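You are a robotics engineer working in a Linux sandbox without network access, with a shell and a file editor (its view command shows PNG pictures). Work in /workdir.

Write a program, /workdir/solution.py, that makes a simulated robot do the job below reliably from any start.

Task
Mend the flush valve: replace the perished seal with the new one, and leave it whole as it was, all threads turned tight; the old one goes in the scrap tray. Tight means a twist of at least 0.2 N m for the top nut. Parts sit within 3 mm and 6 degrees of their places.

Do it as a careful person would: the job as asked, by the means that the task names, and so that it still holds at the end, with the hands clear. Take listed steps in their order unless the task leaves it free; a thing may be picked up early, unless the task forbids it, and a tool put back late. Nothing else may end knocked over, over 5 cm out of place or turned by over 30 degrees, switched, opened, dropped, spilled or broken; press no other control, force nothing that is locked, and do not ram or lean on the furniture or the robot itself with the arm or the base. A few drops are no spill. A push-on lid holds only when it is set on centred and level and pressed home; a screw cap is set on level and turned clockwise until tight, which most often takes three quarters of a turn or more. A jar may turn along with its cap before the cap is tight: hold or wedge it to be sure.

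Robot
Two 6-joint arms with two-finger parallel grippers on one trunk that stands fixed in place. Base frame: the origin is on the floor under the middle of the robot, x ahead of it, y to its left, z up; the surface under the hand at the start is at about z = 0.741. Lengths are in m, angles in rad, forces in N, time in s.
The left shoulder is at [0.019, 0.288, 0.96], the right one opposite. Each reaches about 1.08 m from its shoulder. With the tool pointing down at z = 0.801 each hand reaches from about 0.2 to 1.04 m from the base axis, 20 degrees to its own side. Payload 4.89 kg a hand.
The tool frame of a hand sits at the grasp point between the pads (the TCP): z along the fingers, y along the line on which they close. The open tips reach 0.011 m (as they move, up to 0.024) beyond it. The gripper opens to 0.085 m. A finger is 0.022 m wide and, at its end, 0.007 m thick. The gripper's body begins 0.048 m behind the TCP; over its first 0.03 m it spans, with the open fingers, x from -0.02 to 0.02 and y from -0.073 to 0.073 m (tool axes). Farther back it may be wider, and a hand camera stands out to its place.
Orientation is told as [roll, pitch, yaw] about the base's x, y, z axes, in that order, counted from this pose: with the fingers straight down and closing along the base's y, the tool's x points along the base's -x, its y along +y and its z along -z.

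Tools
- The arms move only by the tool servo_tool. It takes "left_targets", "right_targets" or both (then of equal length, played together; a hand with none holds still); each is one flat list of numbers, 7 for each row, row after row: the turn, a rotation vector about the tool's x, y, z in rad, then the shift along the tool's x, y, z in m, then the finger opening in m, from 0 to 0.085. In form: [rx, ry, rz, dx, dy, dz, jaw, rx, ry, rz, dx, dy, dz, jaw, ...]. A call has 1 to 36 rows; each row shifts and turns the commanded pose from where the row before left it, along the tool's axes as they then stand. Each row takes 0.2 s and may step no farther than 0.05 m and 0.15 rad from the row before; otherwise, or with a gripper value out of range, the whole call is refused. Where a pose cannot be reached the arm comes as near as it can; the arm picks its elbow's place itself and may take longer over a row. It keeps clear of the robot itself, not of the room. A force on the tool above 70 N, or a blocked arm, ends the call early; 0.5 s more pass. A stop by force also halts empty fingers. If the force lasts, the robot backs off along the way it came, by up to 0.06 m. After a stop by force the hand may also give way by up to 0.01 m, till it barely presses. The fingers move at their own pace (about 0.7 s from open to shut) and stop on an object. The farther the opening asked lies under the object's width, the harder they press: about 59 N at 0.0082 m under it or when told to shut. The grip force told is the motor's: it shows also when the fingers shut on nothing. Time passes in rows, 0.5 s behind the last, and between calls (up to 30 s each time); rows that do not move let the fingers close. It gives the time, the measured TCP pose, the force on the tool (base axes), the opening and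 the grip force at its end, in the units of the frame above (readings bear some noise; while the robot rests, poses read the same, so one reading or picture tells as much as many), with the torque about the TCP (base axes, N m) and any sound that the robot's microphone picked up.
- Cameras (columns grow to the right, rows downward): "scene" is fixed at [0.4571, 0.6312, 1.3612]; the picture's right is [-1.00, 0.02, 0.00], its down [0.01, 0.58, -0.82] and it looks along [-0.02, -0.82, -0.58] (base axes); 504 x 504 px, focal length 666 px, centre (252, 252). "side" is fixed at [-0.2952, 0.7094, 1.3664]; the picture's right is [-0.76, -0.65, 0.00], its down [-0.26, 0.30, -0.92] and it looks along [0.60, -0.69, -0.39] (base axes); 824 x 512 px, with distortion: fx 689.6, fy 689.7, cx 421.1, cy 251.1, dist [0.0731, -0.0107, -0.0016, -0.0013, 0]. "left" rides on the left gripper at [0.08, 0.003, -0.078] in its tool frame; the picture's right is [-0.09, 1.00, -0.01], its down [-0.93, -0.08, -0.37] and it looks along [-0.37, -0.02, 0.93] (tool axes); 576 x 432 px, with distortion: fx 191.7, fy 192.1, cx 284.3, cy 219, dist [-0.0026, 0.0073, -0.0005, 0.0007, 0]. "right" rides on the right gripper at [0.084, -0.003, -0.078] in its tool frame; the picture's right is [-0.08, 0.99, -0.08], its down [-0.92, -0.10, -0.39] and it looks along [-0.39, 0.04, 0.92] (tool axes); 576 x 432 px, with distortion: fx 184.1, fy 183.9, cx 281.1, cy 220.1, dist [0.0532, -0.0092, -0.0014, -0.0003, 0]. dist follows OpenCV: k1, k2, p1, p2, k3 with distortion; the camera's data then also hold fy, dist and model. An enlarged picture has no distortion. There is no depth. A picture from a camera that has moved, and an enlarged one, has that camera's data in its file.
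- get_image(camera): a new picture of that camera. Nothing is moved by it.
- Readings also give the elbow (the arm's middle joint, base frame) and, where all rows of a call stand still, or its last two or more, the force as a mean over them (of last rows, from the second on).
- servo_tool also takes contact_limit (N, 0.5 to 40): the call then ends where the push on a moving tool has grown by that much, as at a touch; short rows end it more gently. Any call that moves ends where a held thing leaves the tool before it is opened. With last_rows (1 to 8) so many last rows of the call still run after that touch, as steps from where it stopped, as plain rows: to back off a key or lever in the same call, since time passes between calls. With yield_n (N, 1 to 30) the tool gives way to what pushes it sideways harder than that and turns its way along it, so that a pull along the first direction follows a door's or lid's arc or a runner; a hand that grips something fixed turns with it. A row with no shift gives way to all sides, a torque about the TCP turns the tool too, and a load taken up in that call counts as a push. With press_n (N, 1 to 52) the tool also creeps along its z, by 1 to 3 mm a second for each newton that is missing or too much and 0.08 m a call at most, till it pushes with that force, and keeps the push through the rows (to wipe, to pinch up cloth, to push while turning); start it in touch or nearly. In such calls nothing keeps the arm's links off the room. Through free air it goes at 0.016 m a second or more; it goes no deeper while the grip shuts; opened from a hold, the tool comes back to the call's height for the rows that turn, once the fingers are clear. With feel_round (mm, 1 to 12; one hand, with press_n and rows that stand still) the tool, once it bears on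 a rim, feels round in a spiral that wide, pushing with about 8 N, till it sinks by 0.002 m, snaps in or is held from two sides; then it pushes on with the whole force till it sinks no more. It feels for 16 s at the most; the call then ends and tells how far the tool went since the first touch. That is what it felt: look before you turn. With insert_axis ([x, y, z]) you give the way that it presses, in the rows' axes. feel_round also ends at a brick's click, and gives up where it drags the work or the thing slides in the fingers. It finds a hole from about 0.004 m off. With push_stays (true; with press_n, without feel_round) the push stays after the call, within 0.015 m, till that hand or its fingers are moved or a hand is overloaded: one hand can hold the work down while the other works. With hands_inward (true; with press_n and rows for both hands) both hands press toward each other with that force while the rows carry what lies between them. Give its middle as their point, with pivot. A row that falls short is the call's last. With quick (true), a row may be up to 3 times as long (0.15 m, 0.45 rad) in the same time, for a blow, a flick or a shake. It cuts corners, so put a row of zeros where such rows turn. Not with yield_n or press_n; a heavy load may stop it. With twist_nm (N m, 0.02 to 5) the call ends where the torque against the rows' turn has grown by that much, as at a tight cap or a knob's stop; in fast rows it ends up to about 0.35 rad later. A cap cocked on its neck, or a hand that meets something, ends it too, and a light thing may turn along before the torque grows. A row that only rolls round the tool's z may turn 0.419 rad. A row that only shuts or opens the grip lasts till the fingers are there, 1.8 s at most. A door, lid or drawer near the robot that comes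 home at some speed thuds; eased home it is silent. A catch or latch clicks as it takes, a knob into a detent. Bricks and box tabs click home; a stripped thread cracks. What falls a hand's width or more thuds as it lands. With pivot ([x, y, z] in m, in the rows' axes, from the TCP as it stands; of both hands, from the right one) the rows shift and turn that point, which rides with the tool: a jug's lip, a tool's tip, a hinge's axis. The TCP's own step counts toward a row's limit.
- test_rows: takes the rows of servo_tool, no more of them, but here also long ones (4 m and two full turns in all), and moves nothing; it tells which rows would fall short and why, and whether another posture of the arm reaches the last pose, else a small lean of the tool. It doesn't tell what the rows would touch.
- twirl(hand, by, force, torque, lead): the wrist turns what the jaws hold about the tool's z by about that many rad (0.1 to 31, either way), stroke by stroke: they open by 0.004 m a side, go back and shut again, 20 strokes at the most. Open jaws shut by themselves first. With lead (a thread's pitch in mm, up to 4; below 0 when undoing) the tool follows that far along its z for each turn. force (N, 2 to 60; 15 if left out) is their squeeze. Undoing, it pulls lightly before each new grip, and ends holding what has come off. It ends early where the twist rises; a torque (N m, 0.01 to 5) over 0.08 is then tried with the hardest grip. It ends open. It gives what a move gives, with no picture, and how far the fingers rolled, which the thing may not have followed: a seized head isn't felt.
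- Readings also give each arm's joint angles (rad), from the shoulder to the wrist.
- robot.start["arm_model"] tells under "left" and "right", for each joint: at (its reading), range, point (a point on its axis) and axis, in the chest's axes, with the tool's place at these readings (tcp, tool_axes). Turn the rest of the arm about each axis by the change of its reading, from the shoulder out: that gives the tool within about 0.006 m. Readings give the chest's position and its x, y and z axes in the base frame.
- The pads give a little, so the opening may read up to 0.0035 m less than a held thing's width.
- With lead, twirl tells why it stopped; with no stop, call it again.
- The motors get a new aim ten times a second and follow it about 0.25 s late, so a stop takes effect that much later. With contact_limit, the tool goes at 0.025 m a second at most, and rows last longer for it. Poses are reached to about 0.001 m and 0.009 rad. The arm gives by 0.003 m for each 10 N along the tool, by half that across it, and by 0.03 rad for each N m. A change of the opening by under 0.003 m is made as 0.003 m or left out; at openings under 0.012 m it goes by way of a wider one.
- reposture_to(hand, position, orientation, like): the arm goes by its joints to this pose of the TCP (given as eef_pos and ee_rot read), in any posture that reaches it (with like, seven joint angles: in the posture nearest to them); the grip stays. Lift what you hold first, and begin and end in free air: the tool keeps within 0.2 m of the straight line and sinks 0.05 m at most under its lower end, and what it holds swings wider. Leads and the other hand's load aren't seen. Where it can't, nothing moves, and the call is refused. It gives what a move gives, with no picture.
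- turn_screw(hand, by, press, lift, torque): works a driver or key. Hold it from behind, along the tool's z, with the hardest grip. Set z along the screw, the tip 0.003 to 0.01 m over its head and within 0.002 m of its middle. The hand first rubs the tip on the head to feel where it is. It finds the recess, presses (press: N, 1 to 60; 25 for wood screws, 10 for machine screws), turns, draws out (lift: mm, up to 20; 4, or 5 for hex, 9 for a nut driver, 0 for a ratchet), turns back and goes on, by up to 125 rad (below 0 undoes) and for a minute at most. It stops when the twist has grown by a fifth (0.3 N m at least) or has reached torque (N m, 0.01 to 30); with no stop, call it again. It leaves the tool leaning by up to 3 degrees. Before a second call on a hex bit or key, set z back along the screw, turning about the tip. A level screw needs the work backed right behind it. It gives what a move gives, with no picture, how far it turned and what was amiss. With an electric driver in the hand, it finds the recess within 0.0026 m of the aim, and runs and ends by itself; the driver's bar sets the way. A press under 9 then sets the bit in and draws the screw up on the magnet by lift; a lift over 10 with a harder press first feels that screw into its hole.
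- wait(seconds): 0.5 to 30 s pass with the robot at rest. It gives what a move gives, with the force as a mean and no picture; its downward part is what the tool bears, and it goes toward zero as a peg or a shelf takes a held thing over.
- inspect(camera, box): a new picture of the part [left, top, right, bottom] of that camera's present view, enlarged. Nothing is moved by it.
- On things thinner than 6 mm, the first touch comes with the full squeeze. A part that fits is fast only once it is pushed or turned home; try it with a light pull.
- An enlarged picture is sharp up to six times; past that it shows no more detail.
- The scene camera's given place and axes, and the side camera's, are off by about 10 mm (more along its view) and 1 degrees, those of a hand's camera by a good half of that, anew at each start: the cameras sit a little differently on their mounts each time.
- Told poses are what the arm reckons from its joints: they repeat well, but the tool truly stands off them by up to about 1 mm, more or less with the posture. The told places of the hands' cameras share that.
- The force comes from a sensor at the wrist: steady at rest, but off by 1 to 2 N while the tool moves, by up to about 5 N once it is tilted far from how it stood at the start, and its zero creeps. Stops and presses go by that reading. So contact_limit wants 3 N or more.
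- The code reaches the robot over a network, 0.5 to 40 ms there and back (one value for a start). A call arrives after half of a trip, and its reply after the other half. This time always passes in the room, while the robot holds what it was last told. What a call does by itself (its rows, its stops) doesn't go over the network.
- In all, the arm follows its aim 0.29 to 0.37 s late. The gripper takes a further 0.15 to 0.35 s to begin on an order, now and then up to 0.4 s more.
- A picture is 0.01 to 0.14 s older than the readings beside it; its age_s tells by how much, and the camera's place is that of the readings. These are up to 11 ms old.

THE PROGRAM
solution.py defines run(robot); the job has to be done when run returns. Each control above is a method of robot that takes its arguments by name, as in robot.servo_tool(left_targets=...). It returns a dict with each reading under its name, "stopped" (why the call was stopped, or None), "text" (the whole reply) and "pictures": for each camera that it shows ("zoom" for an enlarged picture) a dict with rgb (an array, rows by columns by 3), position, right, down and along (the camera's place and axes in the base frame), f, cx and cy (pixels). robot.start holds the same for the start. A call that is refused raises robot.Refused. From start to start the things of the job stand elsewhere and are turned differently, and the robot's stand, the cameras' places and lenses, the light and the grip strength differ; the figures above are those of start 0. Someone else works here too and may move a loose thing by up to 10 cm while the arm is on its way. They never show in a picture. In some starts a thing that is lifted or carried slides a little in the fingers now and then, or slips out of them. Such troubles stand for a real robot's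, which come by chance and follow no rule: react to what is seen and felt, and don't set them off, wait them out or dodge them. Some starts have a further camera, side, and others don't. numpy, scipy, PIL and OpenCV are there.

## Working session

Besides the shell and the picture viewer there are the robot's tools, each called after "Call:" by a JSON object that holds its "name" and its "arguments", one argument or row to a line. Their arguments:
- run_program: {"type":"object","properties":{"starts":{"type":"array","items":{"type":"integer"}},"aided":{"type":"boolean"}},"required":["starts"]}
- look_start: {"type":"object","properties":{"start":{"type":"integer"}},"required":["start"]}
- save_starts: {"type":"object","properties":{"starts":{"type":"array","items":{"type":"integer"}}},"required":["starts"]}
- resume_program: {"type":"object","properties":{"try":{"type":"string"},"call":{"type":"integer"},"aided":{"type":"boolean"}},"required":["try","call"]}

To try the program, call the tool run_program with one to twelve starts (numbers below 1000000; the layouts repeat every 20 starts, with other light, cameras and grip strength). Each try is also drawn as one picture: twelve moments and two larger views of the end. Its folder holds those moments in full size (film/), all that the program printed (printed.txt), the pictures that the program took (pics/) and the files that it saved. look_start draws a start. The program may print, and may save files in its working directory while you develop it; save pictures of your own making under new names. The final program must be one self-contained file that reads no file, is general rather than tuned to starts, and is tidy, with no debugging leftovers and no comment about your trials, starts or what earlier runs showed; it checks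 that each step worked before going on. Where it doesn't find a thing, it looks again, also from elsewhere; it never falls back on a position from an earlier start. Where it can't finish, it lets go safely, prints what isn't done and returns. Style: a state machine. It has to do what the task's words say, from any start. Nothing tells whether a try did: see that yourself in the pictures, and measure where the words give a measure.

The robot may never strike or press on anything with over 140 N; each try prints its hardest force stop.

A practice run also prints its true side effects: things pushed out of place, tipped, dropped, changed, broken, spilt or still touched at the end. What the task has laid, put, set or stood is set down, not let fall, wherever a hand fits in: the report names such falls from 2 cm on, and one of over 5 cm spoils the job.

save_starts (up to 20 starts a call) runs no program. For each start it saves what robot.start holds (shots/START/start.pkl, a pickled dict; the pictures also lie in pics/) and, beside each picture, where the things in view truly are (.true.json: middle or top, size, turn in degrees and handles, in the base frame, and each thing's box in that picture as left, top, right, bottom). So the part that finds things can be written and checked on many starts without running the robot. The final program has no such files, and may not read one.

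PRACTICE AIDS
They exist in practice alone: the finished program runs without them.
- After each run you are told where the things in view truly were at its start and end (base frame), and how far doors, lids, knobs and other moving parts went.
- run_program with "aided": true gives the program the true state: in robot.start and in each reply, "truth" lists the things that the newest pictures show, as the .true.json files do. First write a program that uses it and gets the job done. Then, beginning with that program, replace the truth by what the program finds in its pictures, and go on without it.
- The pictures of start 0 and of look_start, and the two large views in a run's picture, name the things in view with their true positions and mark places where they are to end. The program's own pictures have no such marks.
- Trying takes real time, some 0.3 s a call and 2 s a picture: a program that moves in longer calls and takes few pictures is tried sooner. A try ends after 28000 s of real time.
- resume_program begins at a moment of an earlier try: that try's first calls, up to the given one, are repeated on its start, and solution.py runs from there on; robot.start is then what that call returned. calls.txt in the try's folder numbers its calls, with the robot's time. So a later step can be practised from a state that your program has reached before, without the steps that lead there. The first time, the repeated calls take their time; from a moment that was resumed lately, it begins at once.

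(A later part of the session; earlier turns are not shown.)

```bash
cd /workdir && ls && wc -l src/* dev/*
```

```text
dev
lg.py
mont.py
pics
runs
shots
show.py
solution.py
src
start0
tr.py
  473 src/a_vision.py
   84 dev/exp3.py
    6 dev/head2.py
   76 dev/lib0.py
    9 dev/t1.py
   30 dev/t2.py
   15 dev/t3.py
   11 dev/vt.py
  704 total
```

```bash
cd /workdir && cat src/a_vision.py
```

```text
"""Mend a flush valve: strip it, swap its seal, build it up again and tighten the nut.

The left hand handles the nut, the housing, the lift tube (which carries the float) and the
new seal. The right hand pulls the perished seal and otherwise serves as a second eye.
Lengths are in m. Sizes of parts are nominal and are multiplied by a measured scale.
"""
from copy import copy
from dataclasses import dataclass, replace

import cv2
import numpy as np
from scipy.ndimage import gaussian_filter1d, uniform_filter1d
from scipy.optimize import least_squares
from scipy.spatial.transform import Rotation

MM = 0.001
AXES = np.eye(3)
LEVEL, UP = AXES[:2], AXES[2]
TABLE_Z = 0.741                 # roughly; serves only to aim the first looks


# ---------------------------------------------------------------- geometry

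def turn(vector):
    return cv2.Rodrigues(np.asarray(vector, float))[0]


def turn_between(a, b):
    """The rotation vector that takes the unit vector a to the unit vector b."""
    cross = np.cross(a, b)
    return unit(cross) * np.arctan2(np.linalg.norm(cross), a @ b)


def unit(vector):
    return vector / (np.linalg.norm(vector, axis=-1, keepdims=True) + 1e-12)


def bearing(angle):
    return np.array([np.cos(angle), np.sin(angle), 0.0])


def angle_of(vector):
    return np.arctan2(vector[1], vector[0])


def wrap(angle, period=2 * np.pi):
    return (angle + period / 2) % period - period / 2


def at_height(point, z):
    return np.array([point[0], point[1], z])


def apart(a, b):
    """Distance as seen from above."""
    return np.linalg.norm((a - b)[..., :2], axis=-1)


# ---------------------------------------------------------------- shapes

@dataclass(frozen=True, eq=False)
class Piece:
    """A convex part of a shape; its outline is not seen below the height `hidden`."""
    colour: str
    points: np.ndarray
    hidden: float = -1.0


def lathe(colour, *rings, hidden=-1000):
    """A round piece from (height, radius) rings in mm."""
    angles = np.linspace(0, 2 * np.pi, 48, endpoint=False)
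    points = [[r * np.cos(a), r * np.sin(a), z] for z, r in rings for a in angles]
    return Piece(colour, np.array(points) * MM, hidden * MM)


def slab(colour, half, corner, low, high):
    """A square piece with round corners, in mm."""
    angles = np.linspace(0, 2 * np.pi, 24, endpoint=False) + np.pi / 24
    rim = np.c_[np.cos(angles), np.sin(angles)]
    rim = np.sign(rim) * (half - corner) + rim * corner
    return Piece(colour, np.array([[x, y, z] for z in (low, high) for x, y in rim]) * MM)


PILLAR_HALF_ANGLE = np.radians(9.5)
SEAL_RINGS = (0, 27.3), (0.5, 27.8), (5.5, 27.8), (6, 27.3)
FLANGE = lathe("green", (0, 21.3), (0.7, 22), (4, 22))
STEM = lathe("green", (34, 10.8), (66, 10.8), (68, 8.8), hidden=36)
FLOAT = lathe("plain", (4, 23.2), (5.8, 25), (32.2, 25), (34, 23.2))
SHAPES = {
    "plate": [slab("plain", 44.5, 2.6, 6.3, 8)],
    "rod": [lathe("plain", (28, 4), (126.5, 4), (128, 2.5), hidden=32)],
    "old seal": [lathe("plain", *SEAL_RINGS)],
    "new seal": [lathe("blue", *SEAL_RINGS)],
    "tube": [FLANGE, FLOAT, STEM],
    "bare tube": [FLANGE, STEM],
    "float": [FLOAT],
    "housing": [lathe("plain", (0, 37), (94.7, 37), (97.5, 33.7)),
                lathe("plain", (98, 17), (109.5, 17), (110, 16.5), hidden=100)],
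    "nut": [lathe("red", (0, 14.1), (0.7, 14.8), (15.3, 14.8), (17.2, 12.8), (18.2, 9))],
}


@dataclass(frozen=True, eq=False)
class Body:
    """A shape in the room: `foot` is the middle of its underside."""
    name: str
    foot: np.ndarray
    axes: np.ndarray
    scale: float

    @property
    def axis(self):
        return self.axes[:, 2]

    @property
    def tilt(self):
        return np.arccos(np.clip(self.axis[2], -1, 1))

    def place(self, points):
        return self.foot + self.scale * points @ self.axes.T

    def clouds(self):
        return [self.place(piece.points) for piece in SHAPES[self.name]]

    def at(self, height):
        return self.foot + self.scale * height * self.axis

    def moved(self, shift, rotation=(0, 0, 0), about=None):
        about = self.foot if about is None else about
        matrix = turn(rotation)
        return replace(self, foot=about + matrix @ (self.foot - about) + shift,
                       axes=matrix @ self.axes)


# ---------------------------------------------------------------- seeing

def chroma(rgb):
    logs = np.log(rgb + 6.0)
    return np.stack([logs[..., 0] - logs[..., 1], logs[..., 2] - logs[..., 1]], -1)


def likeness(rgb, colour):
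    """How well pixels match a part's colour, from 0 to 1."""
    red, blue = np.moveaxis(chroma(rgb), -1, 0)
    excess = {"red": red - 0.72,
              "green": np.minimum(-red, -blue) - 0.25,
              "blue": np.minimum(blue - red - 0.35, blue)}[colour]
    return np.clip(0.5 + excess / 0.3, 0, 1)


class View:
    """A picture without distortion and the place of the camera that took it.

    Its screens are point clouds of convex things that hide whatever else they cover.
    """

    def __init__(self, picture):
        self.rgb = np.asarray(picture["rgb"], np.float32)
        self.f = float(picture["f"])
        self.centre = np.array([picture["cx"], picture["cy"]]) - 0.5
        self.origin = np.array(picture["position"], float)
        axes = np.array([picture["right"], picture["down"], picture["along"]], float).T
        self.axes = Rotation.from_matrix(axes).as_matrix()
        if picture.get("dist") is not None:
            lens = np.array([[self.f, 0, self.centre[0]], [0, self.f, self.centre[1]], [0, 0, 1]])
            self.rgb = cv2.undistort(self.rgb, lens, np.asarray(picture["dist"], float))
        self.size = np.array(self.rgb.shape[1::-1])
        self.screens = []

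    def depth(self, points):
        return np.maximum((points - self.origin) @ self.axes[:, 2], 0.005)

    def project(self, points):
        across = (points - self.origin) @ self.axes[:, :2]
        return self.centre + self.f * across / self.depth(points)[..., None]

    def cast(self, pixel, z):
        """The point at height z that a pixel shows."""
        ray = self.axes @ np.append((pixel - self.centre) / self.f, 1)
        return self.origin + ray * (z - self.origin[2]) / min(ray[2], -1e-3)

    def holds(self, pixels, margin=3):
        return np.all((pixels >= margin) & (pixels < self.size - 1 - margin), axis=-1)

    def sample(self, pixels):
        grid = np.asarray(pixels, np.float32).reshape(-1, pixels.shape[-2], 2)
        rgb = cv2.remap(self.rgb, grid, None, cv2.INTER_LINEAR, borderMode=cv2.BORDER_REPLICATE)
        return rgb.reshape(pixels.shape[:-1] + (3,))

    def blobs(self, colour):
        """Middles and areas of the patches of a colour."""
        mask = likeness(cv2.GaussianBlur(self.rgb, (0, 0), 1), colour) > 0.5
        _, _, stats, middles = cv2.connectedComponentsWithStats(mask.astype(np.uint8))
        return [(middle, stat[4]) for middle, stat in zip(middles[1:], stats[1:]) if stat[4] > 15]


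def hull_of(pixels):
    return cv2.convexHull(pixels.astype(np.float32), returnPoints=False).ravel()


def outward(corners):
    sides = np.roll(corners, -1, 0) - corners
    return unit(np.c_[sides[:, 1], -sides[:, 0]])


def covered(pixels, corners, margin):
    normals = outward(corners)
    return (pixels @ normals.T - np.sum(corners * normals, 1)).max(1) < margin


class Outline:
    """Points along the visible outline of some bodies in one view."""

    def __init__(self, view, bodies, screens=(), spacing=1.5 * MM):
        screens = [*screens, *view.screens]
        pieces = [(body, piece, body.place(piece.points))
                  for body in bodies for piece in SHAPES[body.name]]
        clouds = [cloud for _, _, cloud in pieces] + screens
        rims = [cloud[hull_of(view.project(cloud))] for cloud in clouds]
        corners = [view.project(rim) for rim in rims]
        distances = [np.linalg.norm(cloud.mean(0) - view.origin) for _, _, cloud in pieces]
        distances += [0.0] * len(screens)
        points, normals = [], []
        for k, (body, piece, cloud) in enumerate(pieces):
            lengths = np.linalg.norm(np.roll(corners[k], -1, 0) - corners[k], axis=1) + 1e-9
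            ends = np.cumsum(lengths)
            count = ends[-1] * view.depth(cloud.mean(0)) / (view.f * spacing)
            marks = np.linspace(0, ends[-1], int(np.clip(count, 12, 300)), endpoint=False)
            side = np.searchsorted(ends, marks, side="right")
            share = (1 - (ends[side] - marks) / lengths[side])[:, None]
            found = rims[k][side] * (1 - share) + np.roll(rims[k], -1, 0)[side] * share
            pixels = view.project(found)
            seen = view.holds(pixels) & ((found - body.at(piece.hidden)) @ body.axis > 0)
            for other, distance in zip(corners, distances):
                if distance < distances[k]:
                    seen &= ~covered(pixels, other, 2)
            points.append(found[seen])
            normals.append(outward(corners[k])[side][seen])
        self.view = view
        self.colours = np.repeat([piece.colour for _, piece, _ in pieces], list(map(len, points)))
        self.points, self.normals = np.vstack(points), np.vstack(normals)
        self.pixels = view.project(self.points)
        self.gain = view.f / view.depth(self.points)

    def drift(self, points):
        """How far moved points lie outside the outline, across the line of sight."""
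        return np.sum((self.view.project(points) - self.pixels) * self.normals, -1) / self.gain

    def edges(self, offsets):
        """The strength (0 to 1) of an edge at each offset outside each point."""
        across = (self.normals * self.gain[:, None])[:, None]
        along = across[..., ::-1] * [1, -1]
        lines = self.pixels[:, None] + across * offsets[:, None]
        rgb = np.mean([self.view.sample(lines + along * slide)
                       for slide in np.linspace(-0.7, 0.7, 5) * MM], axis=0)
        pixel = 1 / (np.median(self.gain) * (offsets[1] - offsets[0]))
        blur = max(0.8, 0.8 * pixel)
        span = int(np.ceil(3 * blur))
        slope = gaussian_filter1d(rgb, blur, axis=1, order=1, mode="nearest") * 2.5 * blur
        slope /= uniform_filter1d(rgb, 2 * span + 1, axis=1, mode="nearest") + 15
        light = slope.mean(-1, keepdims=True)
        contrast = np.linalg.norm(0.4 * light + 1.5 * (slope - light), axis=-1)
        strength = contrast / (contrast + 0.12)
        index = np.arange(len(offsets))
        for colour in set(self.colours) - {"plain"}:
            rows = self.colours == colour
            match = likeness(rgb[rows], colour)
            step = match[:, np.maximum(index - span, 0)] \
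                - 0.7 * match[:, np.minimum(index + span, index[-1])]
            strength[rows] *= np.clip(0.15 + 1.3 * step, 0.15, 1)
        return strength


@dataclass
class Match:
    bodies: list
    support: float

    @property
    def body(self):
        return self.bodies[0]


def match(views, bodies, shifts, turns=(), about=None, screens=(), rounds=3, spacing=1.5 * MM):
    """Move bodies as one until their outlines lie on edges in the views.

    `shifts` and `turns` are the vectors along and about which they are free, each as long as
    the search goes. The match's support is the share of the outline that lies on an edge.
    """
    about = bodies[0].foot if about is None else about
    free = np.array([np.r_[s, 0, 0, 0] for s in shifts] + [np.r_[0, 0, 0, t] for t in turns])
    total = np.zeros(len(free))
    support = 0.0
    for stage in range(rounds):
        outlines = [Outline(view, bodies, screens, spacing) for view in views]
        outlines = [outline for outline in outlines if len(outline.points) >= 8]
        if not outlines:
            return Match(bodies, 0.0)
        slopes = np.vstack([
            np.array([100 * o.drift(o.points + 0.01 * (f[:3] + np.cross(f[3:], o.points - about)))
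                      for f in free]).T for o in outlines])
        pixel = max(1 / np.median(outline.gain) for outline in outlines)
        reach = max(2 * MM, 4 * pixel)
        if stage == 0:
            reach += np.percentile(np.linalg.norm(slopes, axis=1), 90)
        offsets = np.linspace(-reach, reach, 81 if stage == 0 else 41)
        strength = np.vstack([outline.edges(offsets) for outline in outlines])
        step = best_step(strength, offsets, slopes) if stage == 0 else np.zeros(len(free))
        step, support = snap(strength, offsets, slopes, step, total, max(0.4 * MM, 0.8 * pixel))
        total += step
        motion = step @ free
        bodies = [body.moved(motion[:3], motion[3:], about) for body in bodies]
        about = about + motion[:3]
    return Match(bodies, support)


def best_step(strength, offsets, slopes):
    """Search the whole range for the step that gathers the strongest edges."""
    random = np.random.default_rng(0)
    rows = np.arange(len(strength))
    steps = random.uniform(-1, 1, (100 * 2 ** slopes.shape[1], slopes.shape[1]))
    steps[::4] *= 0.25
    for blur, spread in ((2.0, 0.12), (1.5, 0.06), (1.0, 0.03), (0.7, 0.0)):
        smooth = gaussian_filter1d(strength, blur, axis=1, mode="nearest")
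        columns = np.rint((steps @ slopes.T - offsets[0]) / (offsets[1] - offsets[0])).astype(int)
        scores = smooth[rows, np.clip(columns, 0, len(offsets) - 1)].mean(1)
        best = steps[np.argsort(-scores)[:12]]
        steps = np.repeat(best, 50, 0)
        steps = np.vstack([best, steps + random.normal(0, spread, steps.shape)])
    return best[0]


def snap(strength, offsets, slopes, step, total, tolerance):
    """Refine a step by least squares on the nearest edges."""
    before, here, after = strength[:, :-2], strength[:, 1:-1], strength[:, 2:]
    peaks = np.where((here >= before) & (here > after), here, 0)
    pitch = offsets[1] - offsets[0]
    places = offsets[1:-1] + pitch * np.clip(
        (after - before) / np.maximum(2 * (2 * here - before - after), 1e-6), -0.5, 0.5)
    rows = np.arange(len(strength))
    for width in np.array([2, 1.5, 1, 1]) * max(tolerance, pitch):
        weights = peaks * np.exp(-0.5 * ((places - (slopes @ step)[:, None]) / width) ** 2)
        nearest = weights.argmax(1)
        weight, place = weights[rows, nearest] / (3 * tolerance) ** 2, places[rows, nearest]
        step = np.linalg.solve((slopes.T * weight) @ slopes + np.eye(len(step)),
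                               (slopes.T * weight) @ place - total)
    on_edge = (np.abs(place - slopes @ step) < 1.3 * tolerance) & (peaks[rows, nearest] > 0.33)
    return step, on_edge.mean()


def foreign(view):
    """A view whose pixels tell, from 0 to 1, how unlike the board's wood they are."""
    rgb = cv2.GaussianBlur(view.rgb, (0, 0), 1.5)
    tint, light = chroma(rgb), np.log(rgb.mean(-1) + 6)
    woody = (tint[..., 0] > 0.12) & (tint[..., 0] < 0.75) & (tint[..., 0] - tint[..., 1] > 0.55)
    result = copy(view)
    result.rgb = np.ones_like(rgb)
    if woody.any():
        off_tint = np.linalg.norm((tint - np.median(tint[woody], 0)) * [1.5, 1], axis=-1)
        darker = np.median(light[woody]) - light
        result.rgb[..., 0] = np.clip((off_tint - 0.14) / 0.14, 0, 1)
        result.rgb[..., 1] = np.clip((darker - 0.6) / 0.4, 0, 1)
        result.rgb[..., 2] = result.rgb[..., :2].max(-1)
    return result


def ring(radius, count=12):
    return radius * np.array([bearing(a) for a in np.arange(count) * 2 * np.pi / count])


def grid(centre, half, step):
    line = np.arange(-half, half + step / 2, step)
    return centre + np.array([[x, y, 0.0] for x in line for y in line])


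def best_spots(points, scores, distance, count):
    """The highest-scoring points that lie some distance apart."""
    scores, chosen = scores.copy(), []
    while len(chosen) < count and scores.max() > 0.1:
        chosen.append(points[scores.argmax()])
        scores[apart(points, chosen[-1]) < distance] = 0
    return chosen


def likely_spots(view, colour, points, radius, count):
    """Those of the points at which a patch of a colour and of about this radius shows."""
    pixels, gain = view.project(points), view.f / view.depth(points)
    pattern = np.vstack([ring(0.3 * radius, 4), ring(0.7 * radius, 8), ring(2 * radius, 12)])
    probes = pixels[:, None] + gain[:, None, None] * pattern[:, :2]
    if colour == "plain":
        like = foreign(view).sample(probes)[..., 2]
    else:
        like = likeness(view.sample(probes), colour)
    scores = (like[:, :12].mean(1) - 0.8 * like[:, 12:].mean(1)) * view.holds(pixels)
    return best_spots(points, scores, 20 * MM, count)


def valve_spots(view):
    """Where the valve may stand: under red patches that have wood round them, best first."""
    unlike, ranked = foreign(view), []
    for pixel, area in view.blobs("red"):
        nut = view.cast(pixel, TABLE_Z + 0.135)
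        foot = nut - 0.123 * UP
        size = np.sqrt(area) * view.depth(nut) / view.f
        if 0.012 < size < 0.055 and apart(nut, view.origin) < 0.8:
            ranked.append((unlike.sample(view.project(foot + ring(0.08, 24)))[:, 2].mean(), foot))
    return [foot for _, foot in sorted(ranked, key=lambda item: item[0])]


def see_valve(view, guess):
    """The plate of the whole valve near a guess, taking it to be of nominal size, or None."""
    nut = guess + 0.125 * UP
    sight = view.project(nut)
    least = (0.012 * view.f / view.depth(nut)) ** 2
    patches = [pixel for pixel, area in view.blobs("red") if area > least]
    for pixel in sorted(patches, key=lambda pixel: np.linalg.norm(pixel - sight))[:3]:
        ray = view.cast(pixel, nut[2]) - view.origin
        found = max((fit_valve(view, view.origin + ray * stretch, unit(ray))
                     for stretch in (0.96, 1.04, 1.12)), key=lambda found: found.support)
        if found.support > 0.7:
            return found.body
    return None


def fit_valve(view, middle, ray):
    """Match the valve, given the middle of its nut and the line of sight to it."""
    nut = Body("nut", middle - 0.009 * UP, AXES, 1.0)
    housing = Body("housing", nut.at(-0.111), AXES, 1.0)
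    side = unit(np.cross(ray, UP))
    shifts = [0.025 * ray, 0.005 * side, 0.005 * np.cross(side, ray)]
    nut, housing = match([view], [nut, housing], shifts).bodies
    screens = replace(nut, scale=1.05).clouds()
    trials = [[Body("plate", housing.at(-0.008), turn(yaw * UP), 1.0), housing]
              for yaw in np.radians(np.arange(-45, 45, 10))]
    found = max((match([view], bodies, [0.01 * ray], [0.1 * UP], screens=screens, rounds=1)
                 for bodies in trials), key=lambda found: found.support)
    return match([view], found.bodies, shifts, 0.03 * AXES, housing.at(0.09), screens, rounds=4)


def see_tray(view, near):
    """The middle of the underside of the dark square tray near a point, or None."""
    points = grid(near + 0.018 * UP, 0.2, 2 * MM)
    side = round(np.sqrt(len(points)))
    pixels = view.project(points).reshape(side, side, 2)
    unlike = foreign(view).sample(pixels)
    dark = (unlike[..., 1] * (0.4 + 0.6 * unlike[..., 0]) * view.holds(pixels)).astype(np.float32)
    x, y = np.mgrid[-48:49, -48:49] * 2 * MM
    best, place = 0.5, None
    for yaw in np.radians(np.arange(0, 90, 7.5)):
        extent = np.maximum(np.abs(x * np.cos(yaw) + y * np.sin(yaw)),
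                            np.abs(y * np.cos(yaw) - x * np.sin(yaw)))
        for half in (0.05, 0.054, 0.058, 0.062, 0.066):
            inside, rim = extent < half, (extent >= half) & (extent < half + 0.008)
            scores = cv2.filter2D(dark, -1, inside / inside.sum() - rim / rim.sum(),
                                  borderType=cv2.BORDER_CONSTANT)
            if scores.max() > best:
                best, place = scores.max(), at_height(points[scores.argmax()], near[2])
    return place


def see_pillars(view, housing):
    """The housing, turned the least way so that its x axis points at one of its four pillars."""
    facing = angle_of((view.origin - housing.foot) @ housing.axes)
    angles = facing + np.radians(np.arange(-62, 62.1, 0.5))
    wall = np.array([[0.037 * bearing(a) + z * UP for a in angles]
                     for z in np.linspace(0.008, 0.026, 13)])
    light = np.log(view.sample(view.project(housing.place(wall))) + 10)
    change = np.linalg.norm(gaussian_filter1d(light, 2, axis=1, order=1), axis=-1)
    strength = np.mean(change / (change + 0.03), 0)
    yaws = np.radians(np.arange(-45, 45, 0.5))
    off_edge = np.abs(wrap(angles - yaws[:, None], np.pi / 2)) - PILLAR_HALF_ANGLE
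    scores = np.exp(-0.5 * (off_edge / 0.02) ** 2) @ (strength - np.median(strength))
    return housing.moved(0, yaws[scores.argmax()] * housing.axis)
```

```bash
cd /workdir && cat dev/lib0.py dev/exp3.py dev/vt.py dev/t3.py tr.py show.py lg.py; cat solution.py | tail -60; ls runs runs/*/ | head -80; nproc
```

```text
import numpy as np, json, pickle
from scipy.spatial.transform import Rotation as Rot
R0=np.diag([-1.,1.,-1.])
def ori(yaw=0.,lean=0.):
    return Rot.from_euler('xyz',[0,-lean,yaw]).as_matrix()@R0
class Rig:
    def __init__(s,robot):
        s.robot=robot; s.last=dict(robot.start); s.n=0; s.watch=[]; s.T={}; s.f=open('log.txt','w'); s.up(robot.start)
        s.jaw={h:min(0.085,s.last[h+'_finger_gap']) for h in('left','right')}
        s.aim={h:s.pose(h) for h in('left','right')}
    def up(s,r):
        for t in r.get('truth',[]) or []: s.T[t['name']]=t
    def log(s,*a):
        print(*a,file=s.f); s.f.flush()
    def call(s,name,h=None,**k):
        r=getattr(s.robot,name)(**k); s.n+=1; s.up(r)
        s.last.update({a:b for a,b in r.items() if a not in('pictures',)})
        extra=[l for l in r['text'].split('\n') if not l.startswith(('left','right','chest','clock','taken'))]
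        if h and h+'_eef_pos' in r:
            s.log(s.n,name,h[0],'t',r['clock'],'p',r[h+'_eef_pos'],'r',r[h+'_ee_rot'],'F',r[h+'_wrist_force'],'M',r[h+'_wrist_torque'],'gap',r[h+'_finger_gap'],r[h+'_finger_force'],*extra)
        elif name not in('get_image','inspect'): s.log(s.n,name,extra)
        return r
    def pose(s,h):
        return np.array(s.last[h+'_eef_pos']),Rot.from_euler('xyz',s.last[h+'_ee_rot']).as_matrix()@R0
    def rows(s,h,way,step=0.04,turn=0.14):
        p,R=s.aim[h]; out=[]
        for q,Q in way:
            Q=R if Q is None else Q; q=np.array(q,float)
            w=Rot.from_matrix(R.T@Q).as_rotvec()
            n=max(1,int(np.ceil(max(np.linalg.norm(q-p)/step,np.linalg.norm(w)/turn))))
            dR=Rot.from_rotvec(w/n).as_matrix()
            for i in range(n):
                out.append([*(w/n),*(R.T@(q-p)/n),s.jaw[h]]); R=R@dR
            p=q
        return out
    def play(s,h,rows,**k):
        for i in range(0,len(rows),36):
            r=s.call('servo_tool',h,**{h+'_targets':[float(x) for row in rows[i:i+36] for x in row]},**k)
            p,R=s.aim[h]; p0=p
            for row in rows[i:i+36]: p=p+R@np.array(row[3:6]); R=R@Rot.from_rotvec(row[:3]).as_matrix()
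            s.aim[h]=(p,R)
            q,Q=s.pose(h); s.log('      err',np.round((q-p)*1000,1),np.round(Rot.from_matrix(Q@R.T).as_rotvec(),3),*[(n[-6:],s.T[n]['centre'],s.T[n]['yaw'],s.T[n]['tilt']) for n in s.watch])
            if r['stopped'] and 'rows\' line' in r['stopped'] and 'contact_limit' in k:
                d=(p-p0)/np.linalg.norm(p-p0); s.aim[h]=(p0+d*((q-p0)@d),R); break
            if r['stopped'] or 'press_n' in k: s.aim[h]=s.pose(h); break
        return r
    def go(s,h,p,R=None,step=0.04,still=0,**k):
        return s.play(h,s.rows(h,[(p,R)],step)+[[0]*6+[s.jaw[h]]]*still,**k)
    def rel(s,h,d,**k): return s.go(h,s.aim[h][0]+np.array(d),**k)
    def grip(s,h,w,n=1,**k):
        s.jaw[h]=w; return s.play(h,[[0]*6+[w]]*n,**k)
    def pic(s,c):
        r=s.call('get_image',camera=c); return r['pictures'][c]
    def zoom(s,c,box):
        r=s.call('inspect',camera=c,box=[int(b) for b in box]); return r['pictures']['zoom']
    def tell(s,*names):
        s.pic('scene')
        for n in names: 
            t=s.T[n]; s.log('   ',n,t['centre'],t['yaw'],t['tilt'],t['foot_top_z'])

    def zat(s,c,P,half):
        import cv2
        v=s.robot.start['pictures'][c] if c in s.robot.start.get('pictures',{}) else None
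        if not hasattr(s,'cams'): s.cams={}
        if c not in s.cams:
            v=s.pic(c); A=np.array([v['right'],v['down'],v['along']]).T; o=np.array(v['position'])
            if c in('left','right'):
                p,R=s.pose(c); A=R.T@A; o=R.T@(o-p)
            s.cams[c]=(A,o,v)
        A,o,v=s.cams[c]
        if c in('left','right'):
            p,R=s.pose(c); A=R@A; o=p+R@o
        x=A.T@(np.array(P)-o); u=v['cx']+v['f']*x[0]/x[2]; w=v['cy']+v['f']*x[1]/x[2]; r=v['f']*half/x[2]
        H,W=v['rgb'].shape[:2]
        return s.zoom(c,[max(0,u-r*W/H),max(0,w-r),min(W,u+r*W/H),min(H,w+r)])
def reach(w): return 0.011+np.sqrt(0.0575**2-(w/2-0.0055)**2)-0.044
def run(robot):
    g=Rig(robot); h='left'; o='right'
    g.pic('scene'); g.pic('side') if 'side' in robot.start['pictures'] else 0
    T=g.T; nut=T['top nut']; c=np.array(nut['centre'][:2]); top=nut['foot_top_z'][1]
    s=T['valve housing']['size'][2]/0.11; H=T['valve housing']['foot_top_z'][1]; z0=H-0.118*s
    b=np.radians(T['valve housing']['yaw']+90); B=Rot.from_euler('z',b).as_matrix()
    P=lambda x,y,z: np.array([*c,z0])+B@np.array([x,y,z])
    hl=b-0.7; hr=b+0.85; L=0.52
    obs=lambda z: g.go(o,P(0,0,z)-0.15*np.array([np.cos(hr),np.sin(hr),0]),ori(hr,0.75))
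    g.jaw[o]=0.085
    g.go(o,P(-0.1,-0.3,0.3),ori(hr,0.3))
    d=c-[0.06,0.42]; mid=np.arctan2(d[1],d[0])+np.arcsin(0.133/np.linalg.norm(d))
    g.jaw[h]=0.045; g.watch=['top nut']
    g.go(h,[*c,top+0.08],ori(mid))
    g.play(h,[[0,0,0.4,0,0,0,0.045]]*7)
    g.go(h,[*c,top+0.009],step=0.02)
    for k in range(12):
        g.grip(h,0.024)
        g.play(h,[[0,0,-0.4,0,0,-0.00125*0.4/6.283,0.024]]*14)
        r=g.rel(h,[0,0,0.002],still=3); g.log('mean',r['left_mean force'])
        if r['left_mean force'][2]>-1.6: break
        g.rel(h,[0,0,-0.002])
        g.grip(h,0.04)
        g.play(h,[[0,0,0.4,0,0,0,0.04]]*14)
    g.rel(h,[0,0,0.02],step=0.005); 
    g.go(h,g.aim[h][0],ori(mid))
    g.zat(h,g.aim[h][0]-[0,0,0.025],0.04)
    nutp=P(0,0.105,0.027*s)
    g.go(h,[*nutp[:2],g.aim[h][0][2]]); g.go(h,nutp+[0,0,0.008]); g.go(h,nutp-[0,0,0.004],step=0.002,contact_limit=4); nutp=g.aim[h][0]
    g.grip(h,0.045); g.jaw[h]=0.085; g.rel(h,[0,0,0.16])
    R=ori(hl,L)
    def tcp(pt,x,z,R=R): return np.array(pt)-R@np.array([x,0,z])
    up=np.array([0,0,1.])
    saved={}
    for name,gz,gx,gzt,w,spot in [('valve housing',0.078*s,0,0.0,0.062,(-0.13,0)),('lift tube',0.083*s,0,0.008,0.010,(-0.13,0.15))]:
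        g.watch=[name,'flush valve base']+(['valve float'] if name=='lift tube' else [])
        q=tcp(P(0,0,gz),gx,gzt)
        g.go(h,q+0.09*up,R); obs(0.2)
        g.zat(h,P(0,0,0.07),0.07); g.zat(o,P(0,0,0.065),0.075); g.zat(o,P(0,0,0.11),0.03)
        g.go(h,q,step=0.015); g.grip(h,w); g.pic(h); g.pic(o)
        lift=0.135*s if name=='valve housing' else 0.115*s
        g.go(h,q+lift*up,step=0.008,still=2)
        g.pic(h); g.zat(o,P(0,0,0.17),0.08)
        e=tcp(P(*spot,gz-(0.008 if name=='valve housing' else 0.028)*s),gx,gzt)
        g.go(o,P(-0.1,-0.25,0.25))
        g.go(h,[*e[:2],g.aim[h][0][2]]); g.go(h,e+0.008*up); g.go(h,e-0.004*up,step=0.002,contact_limit=4)
        saved[name]=(q,g.aim[h][0],lift,w)
        g.grip(h,0.085 if name=='valve housing' else 0.045); g.rel(h,[0,0,0.11]); g.jaw[h]=0.045
    g.go(h,P(-0.1,0.2,0.22)); g.pic(h)
    # old seal
    Rr=ori(hr,L); g.watch=['perished seal','flush valve base']; g.jaw[o]=0.075
    q=tcp(P(0,0,0.025*s),0.002,0.013,Rr)
    g.go(o,q+0.14*up,Rr); g.zat(o,P(0,0,0.06),0.07); g.zat(o,P(0,0,0.125),0.02);g.zat(o,P(0,0,0.02),0.04)
    g.go(o,q+0.01*up,step=0.015); g.go(o,q,step=0.003,contact_limit=4); g.grip(o,0.05*s); g.pic(o); g.zat('scene',P(0,0,0.06),0.12)
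    g.go(o,q+0.12*up,step=0.008,still=2); g.zat(o,P(0,0,0.14),0.04)
    e=tcp(np.array(g.T['scrap']['top'])+0.012*up,0.002,0.013,Rr)
    g.go(o,[*e[:2],g.aim[o][0][2]]); g.go(o,e+0.01*up); g.go(o,e-0.005*up,step=0.002,contact_limit=4); g.rel(o,[0,0,0.001]); g.grip(o,0.066); g.rel(o,[0,0,0.15])
    obs(0.2); g.zat(o,P(0,0,0.065),0.075); g.zat(o,P(0,0,0.015),0.04)
    # new seal
    g.pic(h); g.watch=['new seal','flush valve base']; g.jaw[h]=0.075
    e=tcp(g.T['new seal']['centre'],0.002,0.013)
    g.go(h,e+0.08*up,R); g.zat(h,g.T['new seal']['centre'],0.04); e=tcp(g.T['new seal']['centre'],0.002,0.013); g.go(h,e+0.04*up)
    g.go(h,e,step=0.015); g.grip(h,0.05*s); g.zat(h,g.T['new seal']['centre'],0.03)
    q=tcp(P(0,0,0.025*s),0.002,0.013)
    g.go(h,[*e[:2],q[2]+0.12]); g.go(h,q+0.115*s*up,still=1); g.zat(h,P(0,0,0.135*s),0.035); g.zat(o,P(0,0,0.13*s),0.045)
    g.go(h,q-0.003*up,step=0.004,contact_limit=5); g.grip(h,0.07); g.go(h,q+0.16*up,step=0.02)
    for name in ['lift tube','valve housing']:
        g.watch=[name,'flush valve base']
        q,e,lift,w=saved[name]; g.jaw[h]=0.085 if name=='valve housing' else 0.045
        if name=='valve housing': g.go(o,P(-0.1,-0.25,0.25))
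        g.go(h,e+0.11*up); g.pic(h); g.go(h,e,step=0.015); g.grip(h,w)
        g.go(h,[*e[:2],q[2]+lift]); g.go(h,q+lift*up,still=1); obs(0.2); g.zat(o,P(0,0,0.17),0.08)
        g.go(h,q-0.003*up,step=0.004,contact_limit=5); g.grip(h,0.085 if name=='valve housing' else 0.045); g.go(h,q+0.11*up,step=0.02)
    g.watch=['top nut','flush valve base']; g.jaw[h]=0.045
    g.go(o,P(-0.1,-0.25,0.25))
    g.go(h,nutp+0.16*up,ori(mid)); g.go(h,nutp+0.001*up,step=0.03); g.grip(h,0.024); g.go(h,nutp+0.14*up)
    g.go(h,[*c,nutp[2]+0.14*s]); g.play(h,[[0,0,-0.4,0,0,0,0.024]]*7)
    g.rel(h,[0,0,-0.02],step=0.002,contact_limit=4)
    for k in range(12):
        r=g.play(h,[[0,0,0.4,0,0,0.00125*0.4/6.283,0.024]]*14,twist_nm=0.12)
        if r['stopped']: break
        g.grip(h,0.04); g.play(h,[[0,0,-0.4,0,0,0,0.04]]*14); g.grip(h,0.024)
    g.call('wait',h,seconds=0.5)
    g.grip(h,0.045); g.rel(h,[0,0,0.1]); g.tell('top nut','valve housing','new seal','lift tube','valve float','perished seal')
import sys,json,glob,time; sys.path.insert(0,'/workdir'); sys.path.insert(0,'/workdir/src')
from a_vision import *
from mont import mont
np.set_printoptions(precision=2,suppress=True,linewidth=180)
def load(run,n):
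    f=glob.glob('/workdir/runs/%s*/pics/%s*.png'%(run,n))[0]; d=json.load(open(f[:-3]+'json')); d['rgb']=cv2.imread(f)[...,::-1]; return View(d)
def draw(v,bodies,screens=(),k=2):
    im=cv2.resize(np.clip(255*(v.rgb/255)**0.75,0,255).astype(np.uint8),None,fx=k,fy=k,interpolation=cv2.INTER_CUBIC)
    for p in Outline(v,bodies,screens).pixels: cv2.circle(im,tuple(np.round(((p+0.5)*k-0.5)*16).astype(int).tolist()),20,(0,255,255),-1,cv2.LINE_AA,4)
    return im[::-1,::-1]
I=np.eye(3)
from vt import *
from tr import truth
import pickle
for s in range(40):
    d=pickle.load(open('shots/%d/start.pkl'%s,'rb')); T=truth(s); c=np.array(T['top nut']['centre']); o=[]
    for h in('left','right'):
        v=View(d['pictures'][h]); o.append([int(1000*apart(p,c)) for p in valve_spots(v)])
    if 'scrap tray' in T:
        t=at_height(T['scrap tray']['centre'],T['scrap tray']['foot_top_z'][0]); p=see_tray(v,t+[0.03,0.03,0]); o.append(None if p is None else np.round((p-t)[:2]*1000).tolist())
    print(s,*o,end=' | ')
c=np.array([0.53,0.014,0.75])
for r,n,z in [('005','067',.008),('005','065',.008),('005','077',.143),('002','005',.008)]:
    v=load(r,n); b=match([v],[Body('housing',c+z*UP,I,1.)],I*0.02,I*0.03,about=c+(z+.05)*UP).body; print(np.degrees(angle_of(see_pillars(v,b).axes[:,0])))
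for r,n in [('002','005'),('003','002')]:
    t=time.time(); b=see_valve(load(r,n),c); print(b and (b.foot-c)*1000,b and np.degrees(angle_of(b.axes[:,0])),time.time()-t)
import json,glob,pickle
def truth(s):
    out={}
    for f in glob.glob('shots/%d/pics/*.true.json'%s):
        for t in json.load(open(f))['things']:
            out.setdefault(t['name'],t)
    return out
if __name__=='__main__':
  for s in range(20):
    T=truth(s); d=pickle.load(open('shots/%d/start.pkl'%s,'rb'))
    print('---',s,list(d['pictures']),d['left_eef_pos'],d['right_eef_pos'], d['pictures']['scene']['position'])
    for n in ['valve board','flush valve base','valve housing','top nut','lift tube','valve float','perished seal','new seal','scrap tray','valve leaflet']:
        t=T.get(n)
        if t: print('  ',n[-7:],t['centre'],t['size'],t['yaw'],t['foot_top_z'])
    print('   others',[ (n,T[n].get('centre')) for n in T if n not in ['valve board','flush valve base','valve housing','top nut','lift tube','valve float','perished seal','new seal','scrap tray','valve leaflet','scrap']])
import sys,glob,cv2
from mont import mont
# usage: show.py run cols scale pattern...
run=sorted(glob.glob('runs/%s*'%sys.argv[1]))[-1]
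fs=[]
for p in sys.argv[4:]:
    fs+=sorted(glob.glob(run+'/pics/%s*.png'%p)) or sorted(glob.glob(run+'/%s*.png'%p))+sorted(glob.glob(run+'/%s*.jpg'%p))
ims=[]
for f in fs:
    i=cv2.imread(f); cv2.putText(i,f.split('/')[-1][:-4],(5,20),0,0.7,(0,255,255),2); ims.append(i[...,::-1])
mont(ims,int(sys.argv[2]),'pics/a.png',float(sys.argv[3]))
import sys,glob,re
run=sorted(glob.glob('runs/%s*'%sys.argv[1]))[-1]; a,b=int(sys.argv[2]),int(sys.argv[3])
t=open(run+'/log.txt').read().replace('\n      err',' err').replace(',','').replace('servo_tool ','').replace("'",'').replace('| None','')
t=re.sub(r'stopped in row (\d+) \(\w+ hand\): the force on the tool changed by as much as was asked; the commanded pose now lies on the rows line as far along as the tool got',r'TOUCH\1',t); t=re.sub(r' +',' ',t); t=re.sub(r' r \[[^]]*\]','',t); t=re.sub(r'M \[\S+ \S+ (\S+)\]',r'M\1',t); t=re.sub(r'(err \[[^]]*\]) \[[^]]*\]',r'\1',t); t=re.sub(r'\b0\.','.',t); t=re.sub(r' t [\d.]+','',t)
n=0; prev={}
for l in t.split('\n'):
    m=re.match(r'(\d+) ',l)
    if m: n=int(m.group(1))
    for x in re.findall(r'\(([a-z ]+) (\[[^)]*)\)',l):
        if prev.get(x[0])==x[1]: l=l.replace('(%s %s)'%x,'')
        prev[x[0]]=x[1]
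    if a<=n<=b and (len(sys.argv)<5 or re.search(sys.argv[4],l)): print(l)
        for n in names: 
            t=s.T[n]; s.log('   ',n,t['centre'],t['yaw'],t['tilt'],t['foot_top_z'])

    def zat(s,c,P,half):
        import cv2
        v=s.robot.start['pictures'][c] if c in s.robot.start.get('pictures',{}) else None
        if not hasattr(s,'cams'): s.cams={}
        if c not in s.cams:
            v=s.pic(c); A=np.array([v['right'],v['down'],v['along']]).T; o=np.array(v['position'])
            if c in('left','right'):
                p,R=s.pose(c); A=R.T@A; o=R.T@(o-p)
            s.cams[c]=(A,o,v)
        A,o,v=s.cams[c]
        if c in('left','right'):
            p,R=s.pose(c); A=R@A; o=p+R@o
        x=A.T@(np.array(P)-o); u=v['cx']+v['f']*x[0]/x[2]; w=v['cy']+v['f']*x[1]/x[2]; r=v['f']*half/x[2]
        H,W=v['rgb'].shape[:2]
        return s.zoom(c,[max(0,u-r*W/H),max(0,w-r),min(W,u+r*W/H),min(H,w+r)])
def reach(w): return 0.011+np.sqrt(0.0575**2-(w/2-0.0055)**2)-0.044
def run(robot):
    g=Rig(robot); h='left'; o='right'
    g.pic('scene'); g.pic('left')
    c=np.array([0.53,0.014]); s=1; z0=0.75; b=np.radians(3); B=Rot.from_euler('z',b).as_matrix(); L=0.52; up=np.array([0,0,1.])
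    P=lambda x,y,z: np.array([*c,z0])+B@np.array([x,y,z])
    def tcp(pt,x,z,R): return np.array(pt)-R@np.array([x,0,z])
    L=0.58; hl=b-0.7; R=ori(hl,L); g.jaw[h]=0.044
    g.rel(h,[0,0,0.016],step=0.004); g.grip(h,0.07); g.rel(h,[0,0,0.16],step=0.02,still=2); g.aim[h]=g.pose(h)
    hr=b+0.85
    for name,gz,zt,w,wo,lift in [('lift tube',0.023,0.008,0.01,0.045,0.138),('valve housing',0.015,0,0.062,0.085,0.138)]:
        g.pic(h); g.watch=[name,'flush valve base']; g.jaw[h]=wo
        e=tcp(g.T[name]['centre']+gz*up,0,zt,R)
        g.go(h,e+0.11*up,R); g.go(h,e,step=0.015); g.grip(h,w); g.rel(h,[0,0,lift])
        d=np.array(g.T['flush valve base']['centre'])-g.T[name]['centre']; d[2]=0; g.rel(h,d)
        d=np.array(g.T['flush valve base']['centre'])-g.T[name]['centre']; d[2]=0; g.rel(h,d)
        if name=='valve housing': g.rel(h,[0,0,-0.07],step=0.004,contact_limit=4)
        q=g.aim[h][0]
        for off in [0.004,0.003,0.002,0.001,0]:
            g.go(h,q+[off,0,0],still=1)
            r=g.rel(h,[0,0,-0.125 if name=='lift tube' else -0.07],step=0.004,contact_limit=8)
            if q[2]-r['left_eef_pos'][2]>(0.1 if name=='lift tube' else 0.055): break
        g.rel(h,[0,0,-0.005],step=0.002);g.rel(h,[0,0,0.005],step=0.002)
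        g.grip(h,wo); g.rel(h,[0,0,0.12],step=0.02)
    d=c-[0.06,0.42]; mid=np.arctan2(d[1],d[0])+np.arcsin(0.133/np.linalg.norm(d))
    name='top nut'; g.watch=[name,'flush valve base']; g.jaw[h]=0.045
    e=np.array(g.T[name]['centre'])+0.018*up
    g.go(h,e+0.17*up,ori(mid)); g.go(h,e,step=0.02); g.grip(h,0.02); g.rel(h,[0,0,0.138])
    for i in range(2):
        d=np.array(g.T['flush valve base']['centre'])-g.T[name]['centre']; d[2]=0; g.rel(h,d)
    q=g.aim[h][0]
    for off in [0.004,0.003,0.002,0.001,0]:
        g.go(h,q+[off,0,0],still=1)
        r=g.rel(h,[0,0,-0.02],step=0.002,contact_limit=5)
    g.play(h,[[0,0,-0.4,0,0,0,0.02]]*7); g.rel(h,[0,0,-0.0015])
    for k in range(10):
        r=g.play(h,[[0,0,0.4,0,0,0.0013*0.4/6.283,0.02]]*14,twist_nm=0.1)
        if r['stopped']: break
        g.grip(h,0.04); g.play(h,[[0,0,-0.4,0,0,0,0.04]]*14); g.grip(h,0.02)
    for k in range(12):
        r=g.play(h,[[0,0,0.02,0,0,0,0.02]])
        if abs(r['left_wrist_torque'][2])>0.6: break
runs:
002_start2
003_start2
004_start2
005_start2
006_start2
007_start2
008_start2
009_start2
010_start2

runs/002_start2/:
calls.txt
film
film.png
pics
printed.txt
solution.py

runs/003_start2/:
calls.txt
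film
film.png
log.txt
pics
printed.txt
solution.py

runs/004_start2/:
calls.txt
film
film.png
log.txt
pics
printed.txt
solution.py

runs/005_start2/:
calls.txt
film
film.png
log.txt
pics
printed.txt
solution.py

runs/006_start2/:
calls.txt
film
film.png
log.txt
pics
printed.txt
solution.py

runs/007_start2/:
calls.txt
film
film.png
log.txt
pics
printed.txt
solution.py

runs/008_start2/:
calls.txt
film
film.png
log.txt
pics
printed.txt
solution.py

runs/009_start2/:
calls.txt
film
film.png
log.txt
pics
printed.txt
2
```

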